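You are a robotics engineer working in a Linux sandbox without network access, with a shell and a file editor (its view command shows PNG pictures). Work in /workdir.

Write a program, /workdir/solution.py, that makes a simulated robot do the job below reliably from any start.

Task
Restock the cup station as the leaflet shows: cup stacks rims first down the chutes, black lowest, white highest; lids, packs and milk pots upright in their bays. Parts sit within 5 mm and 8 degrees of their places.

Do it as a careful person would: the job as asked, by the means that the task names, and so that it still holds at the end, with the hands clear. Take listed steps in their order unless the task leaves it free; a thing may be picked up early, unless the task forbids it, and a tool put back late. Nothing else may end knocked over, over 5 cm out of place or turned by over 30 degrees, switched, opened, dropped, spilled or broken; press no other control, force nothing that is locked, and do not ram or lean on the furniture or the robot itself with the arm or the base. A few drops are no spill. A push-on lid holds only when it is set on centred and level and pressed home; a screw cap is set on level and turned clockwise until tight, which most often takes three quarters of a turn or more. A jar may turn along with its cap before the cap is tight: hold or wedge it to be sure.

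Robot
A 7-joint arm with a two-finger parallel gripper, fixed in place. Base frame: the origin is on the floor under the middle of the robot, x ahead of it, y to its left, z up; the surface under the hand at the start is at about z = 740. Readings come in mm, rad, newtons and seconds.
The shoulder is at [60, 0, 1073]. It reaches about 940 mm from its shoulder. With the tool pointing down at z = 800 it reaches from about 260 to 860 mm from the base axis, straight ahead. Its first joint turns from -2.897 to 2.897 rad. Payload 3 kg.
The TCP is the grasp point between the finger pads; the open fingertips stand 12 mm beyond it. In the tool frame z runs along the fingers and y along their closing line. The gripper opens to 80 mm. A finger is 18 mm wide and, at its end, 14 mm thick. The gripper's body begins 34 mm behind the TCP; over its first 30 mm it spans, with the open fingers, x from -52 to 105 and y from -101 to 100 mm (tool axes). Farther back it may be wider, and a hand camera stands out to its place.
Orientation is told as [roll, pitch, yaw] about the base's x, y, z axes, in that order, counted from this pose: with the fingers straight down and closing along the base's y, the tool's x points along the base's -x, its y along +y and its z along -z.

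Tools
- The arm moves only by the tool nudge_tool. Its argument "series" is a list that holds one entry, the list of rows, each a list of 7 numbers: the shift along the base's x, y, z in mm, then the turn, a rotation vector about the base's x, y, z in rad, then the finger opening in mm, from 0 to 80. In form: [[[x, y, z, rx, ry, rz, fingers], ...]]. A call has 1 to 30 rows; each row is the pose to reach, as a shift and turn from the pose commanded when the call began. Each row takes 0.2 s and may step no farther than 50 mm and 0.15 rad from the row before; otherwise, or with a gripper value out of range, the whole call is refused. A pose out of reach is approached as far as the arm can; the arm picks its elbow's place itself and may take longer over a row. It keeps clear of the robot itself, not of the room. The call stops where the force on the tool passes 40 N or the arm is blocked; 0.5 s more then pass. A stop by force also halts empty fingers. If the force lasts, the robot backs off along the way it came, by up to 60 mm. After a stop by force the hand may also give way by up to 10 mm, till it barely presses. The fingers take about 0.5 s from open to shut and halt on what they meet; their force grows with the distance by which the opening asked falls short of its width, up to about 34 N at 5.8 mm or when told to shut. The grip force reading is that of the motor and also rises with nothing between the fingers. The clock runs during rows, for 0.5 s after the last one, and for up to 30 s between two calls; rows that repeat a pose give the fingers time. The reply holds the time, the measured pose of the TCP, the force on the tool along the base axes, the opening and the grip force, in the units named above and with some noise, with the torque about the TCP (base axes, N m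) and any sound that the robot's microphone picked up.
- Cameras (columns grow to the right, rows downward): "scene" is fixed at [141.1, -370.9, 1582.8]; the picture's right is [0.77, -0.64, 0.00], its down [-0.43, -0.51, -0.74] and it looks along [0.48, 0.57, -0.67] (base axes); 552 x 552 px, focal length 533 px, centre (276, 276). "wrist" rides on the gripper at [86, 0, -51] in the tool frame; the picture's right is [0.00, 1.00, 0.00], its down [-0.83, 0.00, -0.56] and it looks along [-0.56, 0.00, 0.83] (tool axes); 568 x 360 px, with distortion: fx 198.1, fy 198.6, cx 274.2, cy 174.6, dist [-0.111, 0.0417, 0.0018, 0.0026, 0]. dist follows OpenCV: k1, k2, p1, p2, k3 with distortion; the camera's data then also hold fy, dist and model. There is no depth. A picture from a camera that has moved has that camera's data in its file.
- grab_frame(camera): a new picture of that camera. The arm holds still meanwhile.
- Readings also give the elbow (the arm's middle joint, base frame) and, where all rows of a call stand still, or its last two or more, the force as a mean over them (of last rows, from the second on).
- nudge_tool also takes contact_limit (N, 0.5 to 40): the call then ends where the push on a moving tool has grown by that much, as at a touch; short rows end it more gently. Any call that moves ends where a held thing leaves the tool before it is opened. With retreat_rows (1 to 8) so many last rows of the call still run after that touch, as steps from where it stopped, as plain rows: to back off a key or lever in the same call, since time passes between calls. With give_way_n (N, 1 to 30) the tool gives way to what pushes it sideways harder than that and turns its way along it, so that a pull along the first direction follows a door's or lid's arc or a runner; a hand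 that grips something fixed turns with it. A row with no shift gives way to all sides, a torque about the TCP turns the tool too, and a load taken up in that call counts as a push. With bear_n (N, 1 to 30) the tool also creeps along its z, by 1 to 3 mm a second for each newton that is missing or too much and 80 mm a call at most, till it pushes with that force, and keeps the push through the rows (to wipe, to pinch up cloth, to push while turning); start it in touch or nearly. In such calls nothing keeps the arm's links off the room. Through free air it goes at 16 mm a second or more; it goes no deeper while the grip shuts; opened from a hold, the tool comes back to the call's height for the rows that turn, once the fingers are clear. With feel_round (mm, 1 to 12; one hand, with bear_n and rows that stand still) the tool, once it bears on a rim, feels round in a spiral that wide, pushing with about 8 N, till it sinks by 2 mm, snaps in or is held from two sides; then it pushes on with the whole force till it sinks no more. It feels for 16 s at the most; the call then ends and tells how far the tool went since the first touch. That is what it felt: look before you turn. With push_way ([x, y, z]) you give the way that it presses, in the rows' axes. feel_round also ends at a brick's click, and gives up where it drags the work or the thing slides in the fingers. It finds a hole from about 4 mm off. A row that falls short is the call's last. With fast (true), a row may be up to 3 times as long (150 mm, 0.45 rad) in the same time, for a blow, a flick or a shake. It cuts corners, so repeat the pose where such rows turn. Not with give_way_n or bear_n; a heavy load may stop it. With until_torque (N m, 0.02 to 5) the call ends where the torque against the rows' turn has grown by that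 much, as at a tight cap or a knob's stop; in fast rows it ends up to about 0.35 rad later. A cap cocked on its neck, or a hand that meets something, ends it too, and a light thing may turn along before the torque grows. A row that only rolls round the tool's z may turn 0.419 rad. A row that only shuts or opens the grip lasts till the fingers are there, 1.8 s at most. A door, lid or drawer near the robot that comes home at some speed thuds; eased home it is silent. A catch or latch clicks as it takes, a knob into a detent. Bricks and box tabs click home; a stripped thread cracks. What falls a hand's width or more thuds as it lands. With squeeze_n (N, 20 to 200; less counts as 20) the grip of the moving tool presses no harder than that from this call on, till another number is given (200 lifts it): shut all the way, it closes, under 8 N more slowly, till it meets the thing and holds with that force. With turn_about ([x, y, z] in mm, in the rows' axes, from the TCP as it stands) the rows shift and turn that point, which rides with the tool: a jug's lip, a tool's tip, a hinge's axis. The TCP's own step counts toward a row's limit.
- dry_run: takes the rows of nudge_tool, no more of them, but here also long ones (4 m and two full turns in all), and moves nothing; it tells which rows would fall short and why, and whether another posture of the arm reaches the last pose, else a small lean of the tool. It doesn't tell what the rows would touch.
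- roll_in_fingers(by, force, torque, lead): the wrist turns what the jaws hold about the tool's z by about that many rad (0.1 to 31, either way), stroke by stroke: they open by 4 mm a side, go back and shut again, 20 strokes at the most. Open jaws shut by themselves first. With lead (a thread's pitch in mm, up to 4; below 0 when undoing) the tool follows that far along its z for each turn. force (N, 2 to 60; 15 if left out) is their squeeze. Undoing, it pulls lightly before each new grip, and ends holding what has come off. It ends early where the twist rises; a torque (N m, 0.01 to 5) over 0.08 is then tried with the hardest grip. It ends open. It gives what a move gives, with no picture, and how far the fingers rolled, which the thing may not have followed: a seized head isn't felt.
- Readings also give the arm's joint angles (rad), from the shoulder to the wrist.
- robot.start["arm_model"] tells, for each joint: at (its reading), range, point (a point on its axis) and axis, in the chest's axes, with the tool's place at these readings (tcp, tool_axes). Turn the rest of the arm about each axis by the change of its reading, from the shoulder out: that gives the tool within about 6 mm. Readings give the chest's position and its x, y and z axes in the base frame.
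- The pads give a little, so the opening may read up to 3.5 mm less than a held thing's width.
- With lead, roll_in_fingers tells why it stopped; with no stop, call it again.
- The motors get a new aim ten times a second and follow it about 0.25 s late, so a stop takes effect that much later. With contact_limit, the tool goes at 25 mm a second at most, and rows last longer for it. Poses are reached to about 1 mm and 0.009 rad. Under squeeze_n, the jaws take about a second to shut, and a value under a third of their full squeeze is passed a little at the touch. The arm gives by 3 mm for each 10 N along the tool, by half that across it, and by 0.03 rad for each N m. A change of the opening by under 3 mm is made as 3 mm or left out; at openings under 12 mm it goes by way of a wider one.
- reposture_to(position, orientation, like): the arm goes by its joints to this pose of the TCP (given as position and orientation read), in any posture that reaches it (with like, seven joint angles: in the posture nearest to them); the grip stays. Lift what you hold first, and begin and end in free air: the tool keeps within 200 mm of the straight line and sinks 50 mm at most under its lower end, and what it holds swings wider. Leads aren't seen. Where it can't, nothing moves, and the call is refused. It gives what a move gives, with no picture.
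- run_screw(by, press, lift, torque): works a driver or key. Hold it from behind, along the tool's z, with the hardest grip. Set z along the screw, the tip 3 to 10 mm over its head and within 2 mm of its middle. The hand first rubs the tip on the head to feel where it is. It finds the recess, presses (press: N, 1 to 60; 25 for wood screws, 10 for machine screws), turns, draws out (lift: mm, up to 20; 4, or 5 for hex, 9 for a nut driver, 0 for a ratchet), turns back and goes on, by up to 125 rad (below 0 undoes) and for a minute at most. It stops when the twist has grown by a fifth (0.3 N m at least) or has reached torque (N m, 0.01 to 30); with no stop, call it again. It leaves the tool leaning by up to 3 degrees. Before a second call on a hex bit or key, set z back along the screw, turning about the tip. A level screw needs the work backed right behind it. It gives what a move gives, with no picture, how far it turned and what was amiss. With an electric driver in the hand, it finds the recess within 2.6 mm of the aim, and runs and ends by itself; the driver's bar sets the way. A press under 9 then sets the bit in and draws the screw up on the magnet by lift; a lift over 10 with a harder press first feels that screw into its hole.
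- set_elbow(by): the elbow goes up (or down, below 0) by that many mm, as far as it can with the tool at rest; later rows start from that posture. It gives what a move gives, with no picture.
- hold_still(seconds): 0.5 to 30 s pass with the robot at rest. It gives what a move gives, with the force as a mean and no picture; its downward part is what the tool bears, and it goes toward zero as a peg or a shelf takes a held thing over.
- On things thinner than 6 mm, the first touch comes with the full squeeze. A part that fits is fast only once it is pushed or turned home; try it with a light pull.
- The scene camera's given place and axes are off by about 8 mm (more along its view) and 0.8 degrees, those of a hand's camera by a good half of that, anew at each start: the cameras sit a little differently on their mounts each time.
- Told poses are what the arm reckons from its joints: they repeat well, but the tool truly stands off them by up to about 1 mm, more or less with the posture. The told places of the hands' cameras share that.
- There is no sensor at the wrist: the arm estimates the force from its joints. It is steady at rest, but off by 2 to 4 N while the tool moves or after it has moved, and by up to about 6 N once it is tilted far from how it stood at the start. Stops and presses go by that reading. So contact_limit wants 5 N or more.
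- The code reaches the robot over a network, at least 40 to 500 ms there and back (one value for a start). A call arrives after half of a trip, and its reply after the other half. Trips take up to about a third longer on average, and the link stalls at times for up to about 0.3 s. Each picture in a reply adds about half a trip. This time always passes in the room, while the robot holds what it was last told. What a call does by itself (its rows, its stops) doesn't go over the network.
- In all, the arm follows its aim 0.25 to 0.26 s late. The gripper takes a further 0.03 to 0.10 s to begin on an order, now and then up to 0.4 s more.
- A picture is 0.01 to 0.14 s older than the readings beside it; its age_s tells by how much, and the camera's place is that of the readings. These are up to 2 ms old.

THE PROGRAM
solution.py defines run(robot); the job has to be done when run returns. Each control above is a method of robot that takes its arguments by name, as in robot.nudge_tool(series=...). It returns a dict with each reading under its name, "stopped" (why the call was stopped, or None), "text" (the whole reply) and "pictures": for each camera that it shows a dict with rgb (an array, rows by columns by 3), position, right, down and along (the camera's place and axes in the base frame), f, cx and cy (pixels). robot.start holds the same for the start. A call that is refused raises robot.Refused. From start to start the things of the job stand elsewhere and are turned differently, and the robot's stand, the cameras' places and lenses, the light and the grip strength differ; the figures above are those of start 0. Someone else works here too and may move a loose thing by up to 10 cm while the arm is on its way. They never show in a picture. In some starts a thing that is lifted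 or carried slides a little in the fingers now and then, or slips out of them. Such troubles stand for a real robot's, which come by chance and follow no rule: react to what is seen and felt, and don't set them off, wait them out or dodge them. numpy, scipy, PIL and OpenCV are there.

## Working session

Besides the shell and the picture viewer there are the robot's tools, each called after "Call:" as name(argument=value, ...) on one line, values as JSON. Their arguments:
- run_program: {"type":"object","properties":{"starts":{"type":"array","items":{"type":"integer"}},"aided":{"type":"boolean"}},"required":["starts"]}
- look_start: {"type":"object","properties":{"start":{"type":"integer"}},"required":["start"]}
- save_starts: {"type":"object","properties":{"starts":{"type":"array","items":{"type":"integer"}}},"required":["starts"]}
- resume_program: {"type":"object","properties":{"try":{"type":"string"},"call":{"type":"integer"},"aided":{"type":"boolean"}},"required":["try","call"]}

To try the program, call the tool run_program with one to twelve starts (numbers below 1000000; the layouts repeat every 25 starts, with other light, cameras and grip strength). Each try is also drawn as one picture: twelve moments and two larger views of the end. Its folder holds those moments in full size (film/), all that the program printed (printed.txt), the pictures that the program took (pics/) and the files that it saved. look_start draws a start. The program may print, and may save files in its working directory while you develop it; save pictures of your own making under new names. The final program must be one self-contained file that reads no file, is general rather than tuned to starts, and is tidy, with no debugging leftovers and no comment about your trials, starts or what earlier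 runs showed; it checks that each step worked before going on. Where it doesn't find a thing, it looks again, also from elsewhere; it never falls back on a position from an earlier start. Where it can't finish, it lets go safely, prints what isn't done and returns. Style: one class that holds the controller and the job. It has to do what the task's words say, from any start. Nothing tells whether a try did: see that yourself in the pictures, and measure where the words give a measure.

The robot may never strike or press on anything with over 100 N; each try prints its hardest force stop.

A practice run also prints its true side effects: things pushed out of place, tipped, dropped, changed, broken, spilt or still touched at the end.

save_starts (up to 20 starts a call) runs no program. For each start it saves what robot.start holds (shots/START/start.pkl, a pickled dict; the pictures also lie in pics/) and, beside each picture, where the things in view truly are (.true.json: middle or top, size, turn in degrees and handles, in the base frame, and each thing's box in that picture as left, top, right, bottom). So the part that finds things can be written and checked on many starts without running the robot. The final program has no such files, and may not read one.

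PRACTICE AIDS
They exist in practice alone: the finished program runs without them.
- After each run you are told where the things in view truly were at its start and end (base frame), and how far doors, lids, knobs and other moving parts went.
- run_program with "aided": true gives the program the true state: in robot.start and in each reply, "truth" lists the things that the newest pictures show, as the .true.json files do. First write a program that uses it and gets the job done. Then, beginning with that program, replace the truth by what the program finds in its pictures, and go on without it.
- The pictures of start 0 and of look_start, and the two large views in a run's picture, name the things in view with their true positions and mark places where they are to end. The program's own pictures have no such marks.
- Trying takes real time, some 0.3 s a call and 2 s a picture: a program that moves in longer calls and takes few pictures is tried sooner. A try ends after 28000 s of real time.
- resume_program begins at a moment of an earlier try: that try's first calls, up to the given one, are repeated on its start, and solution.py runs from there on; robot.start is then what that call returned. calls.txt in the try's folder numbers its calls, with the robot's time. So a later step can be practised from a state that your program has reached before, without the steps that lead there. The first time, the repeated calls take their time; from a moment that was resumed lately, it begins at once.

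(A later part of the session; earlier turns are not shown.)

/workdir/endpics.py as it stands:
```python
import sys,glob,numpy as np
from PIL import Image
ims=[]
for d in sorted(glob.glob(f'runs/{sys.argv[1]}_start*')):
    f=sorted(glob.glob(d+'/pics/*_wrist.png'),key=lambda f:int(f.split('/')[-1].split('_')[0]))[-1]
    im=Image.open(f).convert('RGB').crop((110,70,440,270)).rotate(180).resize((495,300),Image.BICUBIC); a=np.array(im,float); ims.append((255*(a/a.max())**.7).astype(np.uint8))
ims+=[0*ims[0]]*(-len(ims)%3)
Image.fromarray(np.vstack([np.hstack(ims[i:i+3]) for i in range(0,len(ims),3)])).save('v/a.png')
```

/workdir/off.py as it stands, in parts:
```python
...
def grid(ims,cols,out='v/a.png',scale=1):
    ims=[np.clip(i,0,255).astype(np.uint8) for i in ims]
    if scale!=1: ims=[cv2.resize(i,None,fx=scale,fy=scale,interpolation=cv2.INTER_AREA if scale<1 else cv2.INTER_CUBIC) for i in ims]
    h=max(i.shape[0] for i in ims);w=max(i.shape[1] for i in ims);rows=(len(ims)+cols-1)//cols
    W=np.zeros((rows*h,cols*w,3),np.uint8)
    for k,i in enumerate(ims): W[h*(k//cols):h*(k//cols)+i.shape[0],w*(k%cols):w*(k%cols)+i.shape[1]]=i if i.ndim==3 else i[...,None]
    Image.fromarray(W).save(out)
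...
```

Call:
run_program(starts=[410,411,412,413,414,415,416,417,418,419], aided=false)

```text
start 410: the program ran to its end; ended at 1292 s after 846 calls; force stops 0; side effects: none; picture: runs/039_start410/film.png
truly, at the start (base frame, mm): cup station middle [568.0, 192.0, 837.0], turned -89.0 degrees; black espresso cup stack middle [618.0, 472.0, 808.0], turned -86.0 degrees; brown espresso cup stack middle [775.0, 563.0, 808.0], turned 176.0 degrees; white espresso cup stack middle [457.0, 564.0, 808.0], turned -57.0 degrees; black espresso cup stack middle [734.0, 472.0, 808.0], turned 57.0 degrees; brown espresso cup stack middle [536.0, 455.0, 808.0], turned -77.0 degrees; white espresso cup stack middle [567.0, 576.0, 808.0], turned -96.0 degrees; black espresso lid stack middle [570.0, -270.0, 763.0], turned 153.0 degrees; white espresso lid stack middle [355.0, -197.0, 763.0], turned 95.0 degrees; black espresso lid stack middle [389.0, -49.0, 763.0], turned -103.0 degrees; stirrer pack middle [735.0, -49.0, 789.0], turned -79.0 degrees; stirrer pack middle [724.0, 31.0, 789.0], turned -83.0 degrees; sugar pack middle [750.0, -247.0, 789.0], turned -87.0 degrees; sugar pack middle [802.0, -116.0, 789.0], turned 28.0 degrees; coffee pack middle [501.0, -69.0, 789.0], turned 171.0 degrees; coffee pack middle [613.0, -108.0, 789.0], turned 63.0 degrees
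truly, at the end (base frame, mm): cup station middle [568.0, 193.0, 837.0], turned -89.0 degrees; black espresso cup stack middle [509.0, 364.0, 821.0], turned 148.0 degrees; brown espresso cup stack middle [560.0, 17.0, 868.0], turned -15.0 degrees; white espresso cup stack middle [603.0, 365.0, 915.0], turned -43.0 degrees; black espresso cup stack middle [513.0, 19.0, 821.0], turned -85.0 degrees; brown espresso cup stack middle [556.0, 366.0, 868.0], turned -164.0 degrees; white espresso cup stack middle [607.0, 22.0, 915.0], turned 137.0 degrees; black espresso lid stack middle [548.0, 264.0, 771.0], turned -151.0 degrees; white espresso lid stack middle [545.0, 192.0, 771.0], turned -37.0 degrees; black espresso lid stack middle [549.0, 122.0, 771.0], turned -98.0 degrees; stirrer pack middle [606.0, 245.0, 841.0], turned -90.0 degrees; stirrer pack middle [605.0, 280.0, 841.0], turned -89.0 degrees; sugar pack middle [607.0, 211.0, 841.0], turned -89.0 degrees; sugar pack middle [607.0, 176.0, 841.0], turned 91.0 degrees; coffee pack middle [606.0, 141.0, 841.0], turned 91.0 degrees; coffee pack middle [607.0, 107.0, 841.0], turned -89.0 degrees
the brown cup stack slipped out of the fingers
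the station is restocked

start 411: the program ran to its end; ended at 1244 s after 761 calls; force stops 0; side effects: none; picture: runs/039_start411/film.png
truly, at the start (base frame, mm): cup station middle [506.0, 369.0, 837.0], turned -44.0 degrees; black espresso cup stack middle [342.0, 577.0, 808.0], turned -38.0 degrees; brown espresso cup stack middle [353.0, 788.0, 808.0], turned 138.0 degrees; white espresso cup stack middle [161.0, 526.0, 808.0], turned -36.0 degrees; black espresso cup stack middle [394.0, 671.0, 808.0], turned -71.0 degrees; brown espresso cup stack middle [257.0, 496.0, 808.0], turned -33.0 degrees; white espresso cup stack middle [205.0, 629.0, 808.0], turned -58.0 degrees; black espresso lid stack middle [829.0, 74.0, 763.0], turned 120.0 degrees; white espresso lid stack middle [540.0, 88.0, 763.0], turned 36.0 degrees; black espresso lid stack middle [617.0, -15.0, 763.0], turned -127.0 degrees; stirrer pack middle [900.0, 302.0, 789.0], turned -28.0 degrees; stirrer pack middle [776.0, 165.0, 789.0], turned -55.0 degrees; sugar pack middle [794.0, 266.0, 789.0], turned 31.0 degrees; sugar pack middle [782.0, -14.0, 789.0], turned -5.0 degrees; coffee pack middle [737.0, 97.0, 789.0], turned 8.0 degrees; coffee pack middle [680.0, 48.0, 789.0], turned -45.0 degrees
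truly, at the end (base frame, mm): cup station middle [506.0, 369.0, 837.0], turned -44.0 degrees; black espresso cup stack middle [340.0, 448.0, 821.0], turned -90.0 degrees; brown espresso cup stack middle [624.0, 241.0, 868.0], turned -52.0 degrees; white espresso cup stack middle [657.0, 275.0, 917.0], turned 12.0 degrees; black espresso cup stack middle [593.0, 205.0, 820.0], turned -148.0 degrees; brown espresso cup stack middle [374.0, 481.0, 869.0], turned -105.0 degrees; white espresso cup stack middle [405.0, 517.0, 916.0], turned -58.0 degrees; black espresso lid stack middle [543.0, 305.0, 771.0], turned 106.0 degrees; white espresso lid stack middle [492.0, 355.0, 771.0], turned 40.0 degrees; black espresso lid stack middle [440.0, 403.0, 771.0], turned -98.0 degrees; stirrer pack middle [494.0, 431.0, 841.0], turned 136.0 degrees; stirrer pack middle [469.0, 455.0, 841.0], turned -43.0 degrees; sugar pack middle [544.0, 384.0, 841.0], turned -44.0 degrees; sugar pack middle [520.0, 408.0, 841.0], turned -44.0 degrees; coffee pack middle [595.0, 336.0, 841.0], turned -44.0 degrees; coffee pack middle [570.0, 360.0, 841.0], turned -44.0 degrees
the milk pot is not in the fingers
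the station is restocked

start 412: the program ran to its end; ended at 1281 s after 743 calls; force stops 0; side effects: none; picture: runs/039_start412/film.png
truly, at the start (base frame, mm): cup station middle [441.0, 371.0, 837.0], turned -45.0 degrees; black espresso cup stack middle [311.0, 612.0, 808.0], turned -35.0 degrees; brown espresso cup stack middle [256.0, 681.0, 808.0], turned 44.0 degrees; white espresso cup stack middle [68.0, 565.0, 808.0], turned 35.0 degrees; black espresso cup stack middle [371.0, 777.0, 808.0], turned -54.0 degrees; brown espresso cup stack middle [153.0, 528.0, 808.0], turned -40.0 degrees; white espresso cup stack middle [184.0, 629.0, 808.0], turned -59.0 degrees; black espresso lid stack middle [630.0, 61.0, 763.0], turned -44.0 degrees; white espresso lid stack middle [565.0, 113.0, 763.0], turned -49.0 degrees; black espresso lid stack middle [543.0, 17.0, 763.0], turned -35.0 degrees; stirrer pack middle [581.0, -72.0, 789.0], turned 79.0 degrees; stirrer pack middle [672.0, -53.0, 789.0], turned -29.0 degrees; sugar pack middle [735.0, 131.0, 789.0], turned 133.0 degrees; sugar pack middle [899.0, 278.0, 789.0], turned 65.0 degrees; coffee pack middle [742.0, 272.0, 789.0], turned -68.0 degrees; coffee pack middle [776.0, 32.0, 789.0], turned -161.0 degrees
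truly, at the end (base frame, mm): cup station middle [441.0, 371.0, 837.0], turned -45.0 degrees; black espresso cup stack middle [279.0, 452.0, 821.0], turned -136.0 degrees; brown espresso cup stack middle [557.0, 241.0, 868.0], turned -26.0 degrees; white espresso cup stack middle [343.0, 521.0, 915.0], turned -70.0 degrees; black espresso cup stack middle [525.0, 205.0, 820.0], turned 160.0 degrees; brown espresso cup stack middle [310.0, 488.0, 868.0], turned -42.0 degrees; white espresso cup stack middle [590.0, 274.0, 915.0], turned -150.0 degrees; black espresso lid stack middle [478.0, 306.0, 771.0], turned -113.0 degrees; white espresso lid stack middle [427.0, 356.0, 771.0], turned -167.0 degrees; black espresso lid stack middle [377.0, 407.0, 771.0], turned 4.0 degrees; stirrer pack middle [407.0, 458.0, 841.0], turned 135.0 degrees; stirrer pack middle [432.0, 434.0, 841.0], turned -45.0 degrees; sugar pack middle [456.0, 409.0, 841.0], turned 135.0 degrees; sugar pack middle [480.0, 386.0, 841.0], turned 135.0 degrees; coffee pack middle [505.0, 361.0, 841.0], turned -45.0 degrees; coffee pack middle [529.0, 337.0, 841.0], turned 135.0 degrees
the station is restocked

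start 413: the program ran to its end; ended at 1133 s after 689 calls; force stops 0; side effects: none; picture: runs/039_start413/film.png
truly, at the start (base frame, mm): cup station middle [490.0, 402.0, 837.0], turned -43.0 degrees; black espresso cup stack middle [296.0, 631.0, 808.0], turned -52.0 degrees; brown espresso cup stack middle [239.0, 733.0, 808.0], turned -66.0 degrees; white espresso cup stack middle [76.0, 580.0, 808.0], turned -44.0 degrees; black espresso cup stack middle [344.0, 754.0, 808.0], turned 106.0 degrees; brown espresso cup stack middle [170.0, 535.0, 808.0], turned -66.0 degrees; white espresso cup stack middle [181.0, 663.0, 808.0], turned -31.0 degrees; black espresso lid stack middle [644.0, 16.0, 763.0], turned -52.0 degrees; white espresso lid stack middle [567.0, 112.0, 763.0], turned -45.0 degrees; black espresso lid stack middle [468.0, 97.0, 763.0], turned -44.0 degrees; stirrer pack middle [806.0, 289.0, 789.0], turned 125.0 degrees; stirrer pack middle [771.0, 198.0, 789.0], turned -163.0 degrees; sugar pack middle [715.0, 237.0, 789.0], turned -52.0 degrees; sugar pack middle [716.0, 65.0, 789.0], turned -88.0 degrees; coffee pack middle [569.0, -39.0, 789.0], turned -57.0 degrees; coffee pack middle [849.0, 91.0, 789.0], turned -140.0 degrees
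truly, at the end (base frame, mm): cup station middle [490.0, 402.0, 837.0], turned -43.0 degrees; black espresso cup stack middle [323.0, 481.0, 820.0], turned -118.0 degrees; brown espresso cup stack middle [608.0, 276.0, 868.0], turned -20.0 degrees; white espresso cup stack middle [389.0, 549.0, 915.0], turned -145.0 degrees; black espresso cup stack middle [577.0, 240.0, 821.0], turned -10.0 degrees; brown espresso cup stack middle [357.0, 514.0, 869.0], turned -75.0 degrees; white espresso cup stack middle [643.0, 308.0, 915.0], turned -117.0 degrees; black espresso lid stack middle [424.0, 437.0, 771.0], turned 9.0 degrees; white espresso lid stack middle [476.0, 387.0, 771.0], turned -40.0 degrees; black espresso lid stack middle [527.0, 339.0, 771.0], turned -160.0 degrees; stirrer pack middle [477.0, 465.0, 841.0], turned 136.0 degrees; stirrer pack middle [453.0, 489.0, 841.0], turned 136.0 degrees; sugar pack middle [528.0, 416.0, 841.0], turned 137.0 degrees; sugar pack middle [503.0, 441.0, 841.0], turned -43.0 degrees; coffee pack middle [578.0, 370.0, 841.0], turned -43.0 degrees; coffee pack middle [553.0, 393.0, 841.0], turned 136.0 degrees
the station is restocked

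start 414: the program ran to its end; ended at 2534 s after 1208 calls; force stops 2, the hardest at 40 N; side effects: none; picture: runs/039_start414/film.png
truly, at the start (base frame, mm): cup station middle [474.0, 250.0, 837.0], turned -90.0 degrees; black espresso cup stack middle [560.0, 537.0, 808.0], turned -87.0 degrees; brown espresso cup stack middle [684.0, 672.0, 808.0], turned -56.0 degrees; white espresso cup stack middle [360.0, 640.0, 808.0], turned -56.0 degrees; black espresso cup stack middle [645.0, 536.0, 808.0], turned 171.0 degrees; brown espresso cup stack middle [423.0, 521.0, 808.0], turned -88.0 degrees; white espresso cup stack middle [479.0, 618.0, 808.0], turned -103.0 degrees; black espresso lid stack middle [323.0, -165.0, 763.0], turned -165.0 degrees; white espresso lid stack middle [383.0, -71.0, 763.0], turned -95.0 degrees; black espresso lid stack middle [291.0, -72.0, 763.0], turned -74.0 degrees; stirrer pack middle [619.0, -4.0, 789.0], turned -180.0 degrees; stirrer pack middle [452.0, 5.0, 789.0], turned 91.0 degrees; sugar pack middle [642.0, -128.0, 789.0], turned -54.0 degrees; sugar pack middle [508.0, -76.0, 789.0], turned 10.0 degrees; coffee pack middle [276.0, 44.0, 789.0], turned -90.0 degrees; coffee pack middle [480.0, -157.0, 789.0], turned 157.0 degrees
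truly, at the end (base frame, mm): cup station middle [485.0, 250.0, 837.0], turned -91.0 degrees; black espresso cup stack middle [430.0, 424.0, 821.0], turned 172.0 degrees; brown espresso cup stack middle [473.0, 78.0, 868.0], turned 103.0 degrees; white espresso cup stack middle [536.0, 74.0, 924.0], turned -97.0 degrees; black espresso cup stack middle [425.0, 76.0, 820.0], turned 81.0 degrees; brown espresso cup stack middle [477.0, 421.0, 868.0], turned 166.0 degrees; white espresso cup stack middle [525.0, 423.0, 915.0], turned -74.0 degrees; black espresso lid stack middle [466.0, 321.0, 771.0], turned 51.0 degrees; white espresso lid stack middle [465.0, 251.0, 771.0], turned 103.0 degrees; black espresso lid stack middle [464.0, 179.0, 771.0], turned 82.0 degrees; stirrer pack middle [523.0, 336.0, 841.0], turned 89.0 degrees; stirrer pack middle [523.0, 300.0, 841.0], turned 90.0 degrees; sugar pack middle [522.0, 266.0, 841.0], turned -91.0 degrees; sugar pack middle [523.0, 231.0, 841.0], turned 89.0 degrees; coffee pack middle [521.0, 197.0, 841.0], turned -91.0 degrees; coffee pack middle [521.0, 163.0, 841.0], turned -90.0 degrees
the white cup stack is not seen in its place
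a white cup stack is not to be found
the black lid stack has slid in the fingers
the black lid stack has slid in the fingers
the white lid stack is not seen where it was
the arm was stopped: the force on the tool passed its limit at 40 N (the readings are from after the stop); the commanded pose is now the measured one
the arm was stopped: the force on the tool passed its limit at 40 N (the readings are from after the stop); the commanded pose is now the measured one
the milk pot is not seen where it was
the white cup stack is not in the fingers
the station is not quite where it was
a white cup stack is not to be found
not done: white cup stack

start 415: the program ran to its end; ended at 1013 s after 726 calls; force stops 0; side effects: none; picture: runs/039_start415/film.png
truly, at the start (base frame, mm): cup station middle [454.0, 461.0, 837.0], turned -53.0 degrees; black espresso cup stack middle [235.0, 642.0, 808.0], turned -48.0 degrees; brown espresso cup stack middle [309.0, 793.0, 808.0], turned -65.0 degrees; white espresso cup stack middle [80.0, 638.0, 808.0], turned -47.0 degrees; black espresso cup stack middle [154.0, 844.0, 808.0], turned -79.0 degrees; brown espresso cup stack middle [158.0, 592.0, 808.0], turned -55.0 degrees; white espresso cup stack middle [159.0, 712.0, 808.0], turned -61.0 degrees; black espresso lid stack middle [650.0, 110.0, 763.0], turned -73.0 degrees; white espresso lid stack middle [589.0, 176.0, 763.0], turned -46.0 degrees; black espresso lid stack middle [546.0, 80.0, 763.0], turned -51.0 degrees; stirrer pack middle [672.0, 266.0, 789.0], turned -6.0 degrees; stirrer pack middle [447.0, 223.0, 789.0], turned 50.0 degrees; sugar pack middle [857.0, 245.0, 789.0], turned -92.0 degrees; sugar pack middle [771.0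, 336.0, 789.0], turned 12.0 degrees; coffee pack middle [386.0, 260.0, 789.0], turned 86.0 degrees; coffee pack middle [726.0, 57.0, 789.0], turned 39.0 degrees
truly, at the end (base frame, mm): cup station middle [454.0, 461.0, 837.0], turned -53.0 degrees; black espresso cup stack middle [304.0, 564.0, 821.0], turned -119.0 degrees; brown espresso cup stack middle [552.0, 317.0, 868.0], turned 91.0 degrees; white espresso cup stack middle [591.0, 344.0, 915.0], turned -99.0 degrees; black espresso cup stack middle [514.0, 288.0, 821.0], turned 60.0 degrees; brown espresso cup stack middle [340.0, 594.0, 868.0], turned -77.0 degrees; white espresso cup stack middle [379.0, 620.0, 916.0], turned -45.0 degrees; black espresso lid stack middle [481.0, 393.0, 771.0], turned 19.0 degrees; white espresso lid stack middle [439.0, 448.0, 771.0], turned 177.0 degrees; black espresso lid stack middle [396.0, 505.0, 771.0], turned -26.0 degrees; stirrer pack middle [431.0, 553.0, 841.0], turned -53.0 degrees; stirrer pack middle [453.0, 525.0, 841.0], turned 127.0 degrees; sugar pack middle [494.0, 470.0, 841.0], turned -53.0 degrees; sugar pack middle [475.0, 498.0, 841.0], turned -53.0 degrees; coffee pack middle [516.0, 443.0, 841.0], turned -52.0 degrees; coffee pack middle [536.0, 415.0, 841.0], turned 128.0 degrees
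the brown cup stack is not seen where it was
the white cup stack is not seen where it was
the station is restocked

start 416: the program ran to its end; ended at 1200 s after 786 calls; force stops 0; side effects: none; picture: runs/039_start416/film.png
truly, at the start (base frame, mm): cup station middle [461.0, 407.0, 837.0], turned -44.0 degrees; black espresso cup stack middle [266.0, 583.0, 808.0], turned -36.0 degrees; brown espresso cup stack middle [102.0, 698.0, 808.0], turned 28.0 degrees; white espresso cup stack middle [128.0, 438.0, 808.0], turned -38.0 degrees; black espresso cup stack middle [317.0, 687.0, 808.0], turned -113.0 degrees; brown espresso cup stack middle [170.0, 544.0, 808.0], turned -51.0 degrees; white espresso cup stack middle [209.0, 655.0, 808.0], turned -33.0 degrees; black espresso lid stack middle [728.0, 63.0, 763.0], turned -43.0 degrees; white espresso lid stack middle [578.0, 106.0, 763.0], turned -52.0 degrees; black espresso lid stack middle [480.0, 73.0, 763.0], turned -44.0 degrees; stirrer pack middle [585.0, -64.0, 789.0], turned 33.0 degrees; stirrer pack middle [654.0, 137.0, 789.0], turned 62.0 degrees; sugar pack middle [718.0, -26.0, 789.0], turned 43.0 degrees; sugar pack middle [904.0, 209.0, 789.0], turned 96.0 degrees; coffee pack middle [448.0, 214.0, 789.0], turned -132.0 degrees; coffee pack middle [803.0, 252.0, 789.0], turned 35.0 degrees
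truly, at the end (base frame, mm): cup station middle [461.0, 407.0, 837.0], turned -44.0 degrees; black espresso cup stack middle [546.0, 245.0, 821.0], turned -157.0 degrees; brown espresso cup stack middle [580.0, 277.0, 868.0], turned -33.0 degrees; white espresso cup stack middle [362.0, 554.0, 915.0], turned -151.0 degrees; black espresso cup stack middle [297.0, 486.0, 821.0], turned 133.0 degrees; brown espresso cup stack middle [329.0, 521.0, 868.0], turned -75.0 degrees; white espresso cup stack middle [610.0, 314.0, 915.0], turned -93.0 degrees; black espresso lid stack middle [396.0, 442.0, 771.0], turned 38.0 degrees; white espresso lid stack middle [445.0, 392.0, 771.0], turned 171.0 degrees; black espresso lid stack middle [498.0, 343.0, 771.0], turned -148.0 degrees; stirrer pack middle [426.0, 494.0, 841.0], turned 136.0 degrees; stirrer pack middle [450.0, 470.0, 841.0], turned 136.0 degrees; sugar pack middle [475.0, 445.0, 841.0], turned 135.0 degrees; sugar pack middle [500.0, 422.0, 841.0], turned -44.0 degrees; coffee pack middle [524.0, 397.0, 841.0], turned 136.0 degrees; coffee pack middle [549.0, 374.0, 841.0], turned -44.0 degrees
the white cup stack is not seen where it was
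the black cup stack slipped out of the fingers
the sugar pack slipped out of the fingers
the station is restocked

start 417: the program ran to its end; ended at 1157 s after 832 calls; force stops 0; side effects: none; picture: runs/039_start417/film.png
truly, at the start (base frame, mm): cup station middle [462.0, 375.0, 837.0], turned -44.0 degrees; black espresso cup stack middle [266.0, 580.0, 808.0], turned 33.0 degrees; brown espresso cup stack middle [315.0, 717.0, 808.0], turned -37.0 degrees; white espresso cup stack middle [111.0, 612.0, 808.0], turned -42.0 degrees; black espresso cup stack middle [235.0, 846.0, 808.0], turned 134.0 degrees; brown espresso cup stack middle [205.0, 497.0, 808.0], turned -54.0 degrees; white espresso cup stack middle [187.0, 688.0, 808.0], turned -61.0 degrees; black espresso lid stack middle [688.0, -33.0, 763.0], turned -92.0 degrees; white espresso lid stack middle [570.0, 103.0, 763.0], turned -45.0 degrees; black espresso lid stack middle [561.0, -12.0, 763.0], turned 66.0 degrees; stirrer pack middle [861.0, 122.0, 789.0], turned 119.0 degrees; stirrer pack middle [811.0, 183.0, 789.0], turned 101.0 degrees; sugar pack middle [717.0, 90.0, 789.0], turned 51.0 degrees; sugar pack middle [660.0, 194.0, 789.0], turned -77.0 degrees; coffee pack middle [903.0, 205.0, 789.0], turned -57.0 degrees; coffee pack middle [791.0, 308.0, 789.0], turned 169.0 degrees
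truly, at the end (base frame, mm): cup station middle [462.0, 375.0, 837.0], turned -44.0 degrees; black espresso cup stack middle [298.0, 455.0, 821.0], turned -42.0 degrees; brown espresso cup stack middle [579.0, 246.0, 868.0], turned -119.0 degrees; white espresso cup stack middle [363.0, 523.0, 916.0], turned -135.0 degrees; black espresso cup stack middle [548.0, 211.0, 820.0], turned -91.0 degrees; brown espresso cup stack middle [332.0, 487.0, 868.0], turned -115.0 degrees; white espresso cup stack middle [612.0, 280.0, 915.0], turned -150.0 degrees; black espresso lid stack middle [498.0, 311.0, 771.0], turned -117.0 degrees; white espresso lid stack middle [449.0, 360.0, 771.0], turned -168.0 degrees; black espresso lid stack middle [397.0, 410.0, 771.0], turned 112.0 degrees; stirrer pack middle [451.0, 438.0, 841.0], turned 136.0 degrees; stirrer pack middle [427.0, 463.0, 841.0], turned 136.0 degrees; sugar pack middle [477.0, 414.0, 841.0], turned 136.0 degrees; sugar pack middle [501.0, 389.0, 841.0], turned 135.0 degrees; coffee pack middle [550.0, 341.0, 841.0], turned -44.0 degrees; coffee pack middle [525.0, 365.0, 841.0], turned 136.0 degrees
the fingers met something on the way to the black cup stack
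the black lid stack is not in the fingers
the station is restocked

start 418: the program ran to its end; ended at 1410 s after 925 calls; force stops 1, the hardest at 40 N; side effects: none; picture: runs/039_start418/film.png
truly, at the start (base frame, mm): cup station middle [473.0, 151.0, 837.0], turned -91.0 degrees; black espresso cup stack middle [498.0, 421.0, 808.0], turned -89.0 degrees; brown espresso cup stack middle [599.0, 558.0, 808.0], turned -108.0 degrees; white espresso cup stack middle [319.0, 511.0, 808.0], turned 54.0 degrees; black espresso cup stack middle [708.0, 437.0, 808.0], turned 143.0 degrees; brown espresso cup stack middle [407.0, 419.0, 808.0], turned -112.0 degrees; white espresso cup stack middle [511.0, 533.0, 808.0], turned -110.0 degrees; black espresso lid stack middle [417.0, -273.0, 763.0], turned -54.0 degrees; white espresso lid stack middle [445.0, -118.0, 763.0], turned -78.0 degrees; black espresso lid stack middle [350.0, -147.0, 763.0], turned -114.0 degrees; stirrer pack middle [307.0, -256.0, 789.0], turned -145.0 degrees; stirrer pack middle [646.0, -256.0, 789.0], turned 55.0 degrees; sugar pack middle [734.0, -234.0, 789.0], turned -76.0 degrees; sugar pack middle [631.0, 154.0, 789.0], turned -7.0 degrees; coffee pack middle [736.0, -122.0, 789.0], turned 77.0 degrees; coffee pack middle [549.0, -246.0, 789.0], turned -43.0 degrees
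truly, at the end (base frame, mm): cup station middle [473.0, 151.0, 837.0], turned -91.0 degrees; black espresso cup stack middle [417.0, 325.0, 821.0], turned -148.0 degrees; brown espresso cup stack middle [461.0, -22.0, 868.0], turned 109.0 degrees; white espresso cup stack middle [508.0, -25.0, 915.0], turned -16.0 degrees; black espresso cup stack middle [414.0, -25.0, 820.0], turned -16.0 degrees; brown espresso cup stack middle [465.0, 326.0, 868.0], turned 153.0 degrees; white espresso cup stack middle [513.0, 325.0, 915.0], turned -74.0 degrees; black espresso lid stack middle [454.0, 223.0, 771.0], turned -35.0 degrees; white espresso lid stack middle [453.0, 152.0, 771.0], turned -16.0 degrees; black espresso lid stack middle [453.0, 83.0, 771.0], turned 8.0 degrees; stirrer pack middle [512.0, 202.0, 841.0], turned -91.0 degrees; stirrer pack middle [512.0, 237.0, 841.0], turned 89.0 degrees; sugar pack middle [512.0, 168.0, 841.0], turned -90.0 degrees; sugar pack middle [510.0, 134.0, 841.0], turned 89.0 degrees; coffee pack middle [511.0, 99.0, 841.0], turned -91.0 degrees; coffee pack middle [510.0, 65.0, 841.0], turned 89.0 degrees
the black lid stack slipped out of the fingers
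there is no way to bring a black lid stack to its place
there is no way to bring a black lid stack to its place
there is no way to bring a black lid stack to its place
the black lid stack has slid in the fingers
the black lid stack has slid in the fingers
the station is restocked

start 419: the program ran to its end; ended at 1039 s after 789 calls; force stops 0; side effects: none; picture: runs/039_start419/film.png
truly, at the start (base frame, mm): cup station middle [459.0, 451.0, 837.0], turned -42.0 degrees; black espresso cup stack middle [289.0, 667.0, 808.0], turned -63.0 degrees; brown espresso cup stack middle [244.0, 784.0, 808.0], turned -61.0 degrees; white espresso cup stack middle [105.0, 623.0, 808.0], turned -42.0 degrees; black espresso cup stack middle [358.0, 795.0, 808.0], turned -65.0 degrees; brown espresso cup stack middle [174.0, 553.0, 808.0], turned -46.0 degrees; white espresso cup stack middle [161.0, 703.0, 808.0], turned -48.0 degrees; black espresso lid stack middle [837.0, 161.0, 763.0], turned -148.0 degrees; white espresso lid stack middle [430.0, 199.0, 763.0], turned -23.0 degrees; black espresso lid stack middle [517.0, 132.0, 763.0], turned -76.0 degrees; stirrer pack middle [643.0, 264.0, 789.0], turned -50.0 degrees; stirrer pack middle [731.0, 255.0, 789.0], turned -159.0 degrees; sugar pack middle [729.0, 43.0, 789.0], turned 95.0 degrees; sugar pack middle [893.0, 319.0, 789.0], turned 169.0 degrees; coffee pack middle [683.0, 316.0, 789.0], turned -47.0 degrees; coffee pack middle [814.0, 396.0, 789.0], turned -20.0 degrees
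truly, at the end (base frame, mm): cup station middle [459.0, 451.0, 837.0], turned -42.0 degrees; black espresso cup stack middle [293.0, 524.0, 821.0], turned -140.0 degrees; brown espresso cup stack middle [581.0, 326.0, 868.0], turned 169.0 degrees; white espresso cup stack middle [614.0, 360.0, 915.0], turned -44.0 degrees; black espresso cup stack middle [550.0, 290.0, 821.0], turned 155.0 degrees; brown espresso cup stack middle [324.0, 560.0, 868.0], turned -97.0 degrees; white espresso cup stack middle [356.0, 595.0, 916.0], turned -42.0 degrees; black espresso lid stack middle [498.0, 389.0, 771.0], turned -143.0 degrees; white espresso lid stack middle [446.0, 437.0, 771.0], turned -32.0 degrees; black espresso lid stack middle [394.0, 483.0, 771.0], turned -52.0 degrees; stirrer pack middle [445.0, 514.0, 841.0], turned -42.0 degrees; stirrer pack middle [420.0, 537.0, 841.0], turned 138.0 degrees; sugar pack middle [472.0, 491.0, 841.0], turned 138.0 degrees; sugar pack middle [497.0, 467.0, 841.0], turned 138.0 degrees; coffee pack middle [548.0, 421.0, 841.0], turned 138.0 degrees; coffee pack middle [523.0, 444.0, 841.0], turned -42.0 degrees
the white lid stack is not seen where it was
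the station is restocked
```

```bash
cd /workdir; python endpics.py 039; cp v/a.png v/pots039.png; head -5 runs/039_start414/calls.txt | cut -c1-250; grep -n -i "stop\|limit" runs/039_start414/calls.txt | grep -v contact_limit | cut -c1-250 | head; ls runs/039_start414 runs/039_start414/film; ls runs/039_start414/pics | wc -l
```

```text
1 18.3 s reposture_to
2 18.7 s grab_frame
3 20.6 s reposture_to
4 21.0 s grab_frame
5 24.4 s reposture_to
runs/039_start414:
calls.txt
film
film.png
pics
printed.txt
solution.py

runs/039_start414/film:
00_0s.png
01_66s.png
02_153s.png
03_216s.png
04_335s.png
05_538s.png
06_883s.png
07_1183s.png
08_1476s.png
09_1727s.png
10_2135s.png
11_2534s.png
658
```

View /workdir/v/pots039.png

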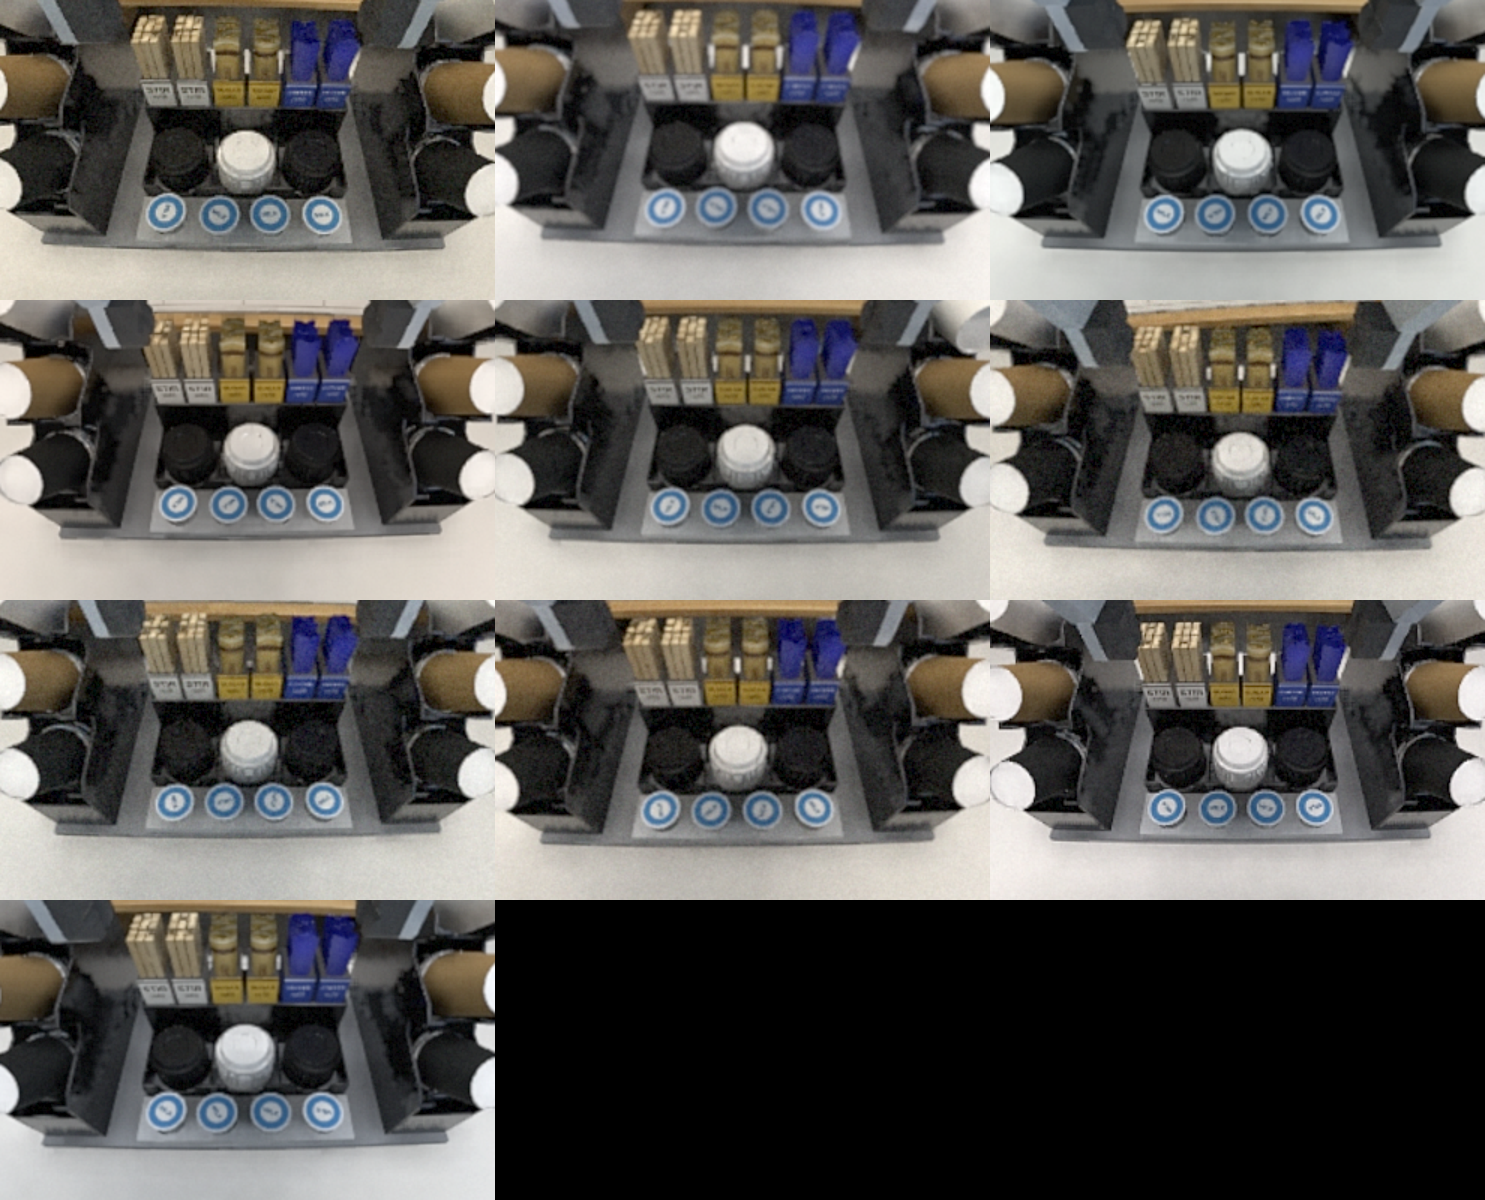

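View /workdir/runs/039_start414/film.png

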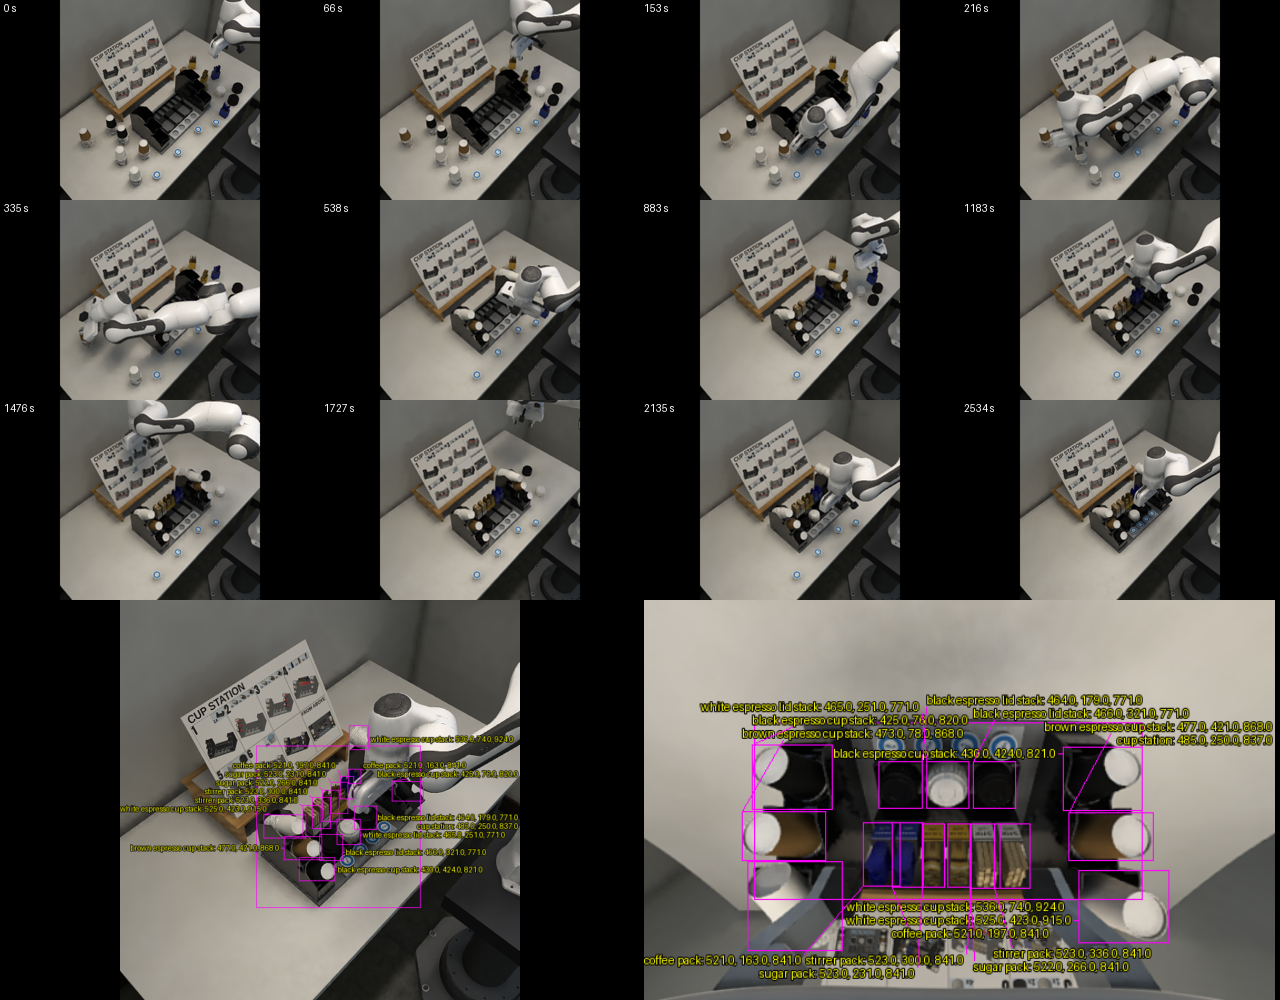

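```bash
cd /workdir; python - <<'E'
import re
L=open('runs/039_start414/calls.txt').read().splitlines()
k=0;out=[]
for l in L:
    n,t,_,name=l.split()[:4]
    if name=='grab_frame': out.append((k,n,t)); k+=1
print(k,[o for o in out if 330<float(o[2])<620])
E
ls runs/039_start414/pics | head -6; grep -v "grab_frame\|reposture_to$\|nudge_tool$" runs/039_start414/calls.txt | head
```

```text
327 [(43, '171', '331.6'), (44, '176', '337.8'), (45, '183', '347.9'), (46, '186', '351.3'), (47, '192', '365.7'), (48, '194', '368.6'), (49, '203', '384.3'), (50, '208', '397.3'), (51, '213', '403.5'), (52, '220', '413.8'), (53, '223', '417.7'), (54, '229', '430.3'), (55, '231', '433.4'), (56, '240', '449.3'), (57, '242', '451.6'), (58, '244', '454.0'), (59, '246', '457.7'), (60, '248', '460.7'), (61, '250', '464.8'), (62, '252', '467.4'), (63, '254', '470.9'), (64, '256', '475.5'), (65, '258', '508.9'), (66, '260', '512.7'), (67, '262', '515.0'), (68, '264', '516.6'), (69, '266', '519.1'), (70, '268', '522.9'), (71, '270', '526.0'), (72, '272', '529.8'), (73, '274', '533.7'), (74, '277', '543.3'), (75, '280', '562.2'), (76, '282', '564.3'), (77, '285', '568.9'), (78, '288', '572.9'), (79, '291', '577.5'), (80, '294', '582.3'), (81, '296', '584.3'), (82, '298', '587.8')]
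000_scene.json
000_scene.png
000_wrist.json
000_wrist.png
003_wrist.json
003_wrist.png
```

```bash
cd /workdir; python - <<'E'
from off import *
f=sorted(glob.glob('runs/039_start414/pics/*_wrist.png'),key=lambda f:int(f.split('/')[-1].split('_')[0]))
print([x.split('/')[-1][:4] for x in f[50:62]])
grid([np.array(Image.open(f[k]).convert('RGB')) for k in (52,53,54,55,56,57,58,59,60)],3)
E
sed -n 205,245p runs/039_start414/calls.txt | tr '\n' ';'
```

```text
['235_', '240_', '246_', '253_', '256_', '263_', '265_', '275_', '277_', '279_', '281_', '283_']
205 391.4 s reposture_to;206 394.2 s reposture_to;207 397.0 s reposture_to;208 397.3 s grab_frame;209 399.6 s nudge_tool;210 400.8 s nudge_tool;211 402.0 s nudge_tool;212 403.2 s nudge_tool;213 403.5 s grab_frame;214 405.0 s nudge_tool;215 406.2 s nudge_tool;216 407.4 s nudge_tool;217 408.7 s nudge_tool;218 411.9 s nudge_tool;219 413.5 s nudge_tool;220 413.8 s grab_frame;221 416.1 s nudge_tool;222 417.4 s nudge_tool;223 417.7 s grab_frame;224 423.1 s reposture_to;225 425.1 s reposture_to;226 426.6 s reposture_to;227 428.7 s reposture_to;228 429.9 s reposture_to;229 430.3 s grab_frame;230 433.1 s nudge_tool;231 433.4 s grab_frame;232 435.0 s nudge_tool;233 436.2 s nudge_tool;234 437.4 s nudge_tool;235 438.7 s nudge_tool;236 444.3 s nudge_tool;237 445.8 s nudge_tool;238 447.6 s nudge_tool;239 449.0 s nudge_tool;240 449.3 s grab_frame;241 451.3 s reposture_to;242 451.6 s grab_frame;243 453.6 s reposture_to;244 454.0 s grab_frame;245 457.4 s reposture_to;
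```

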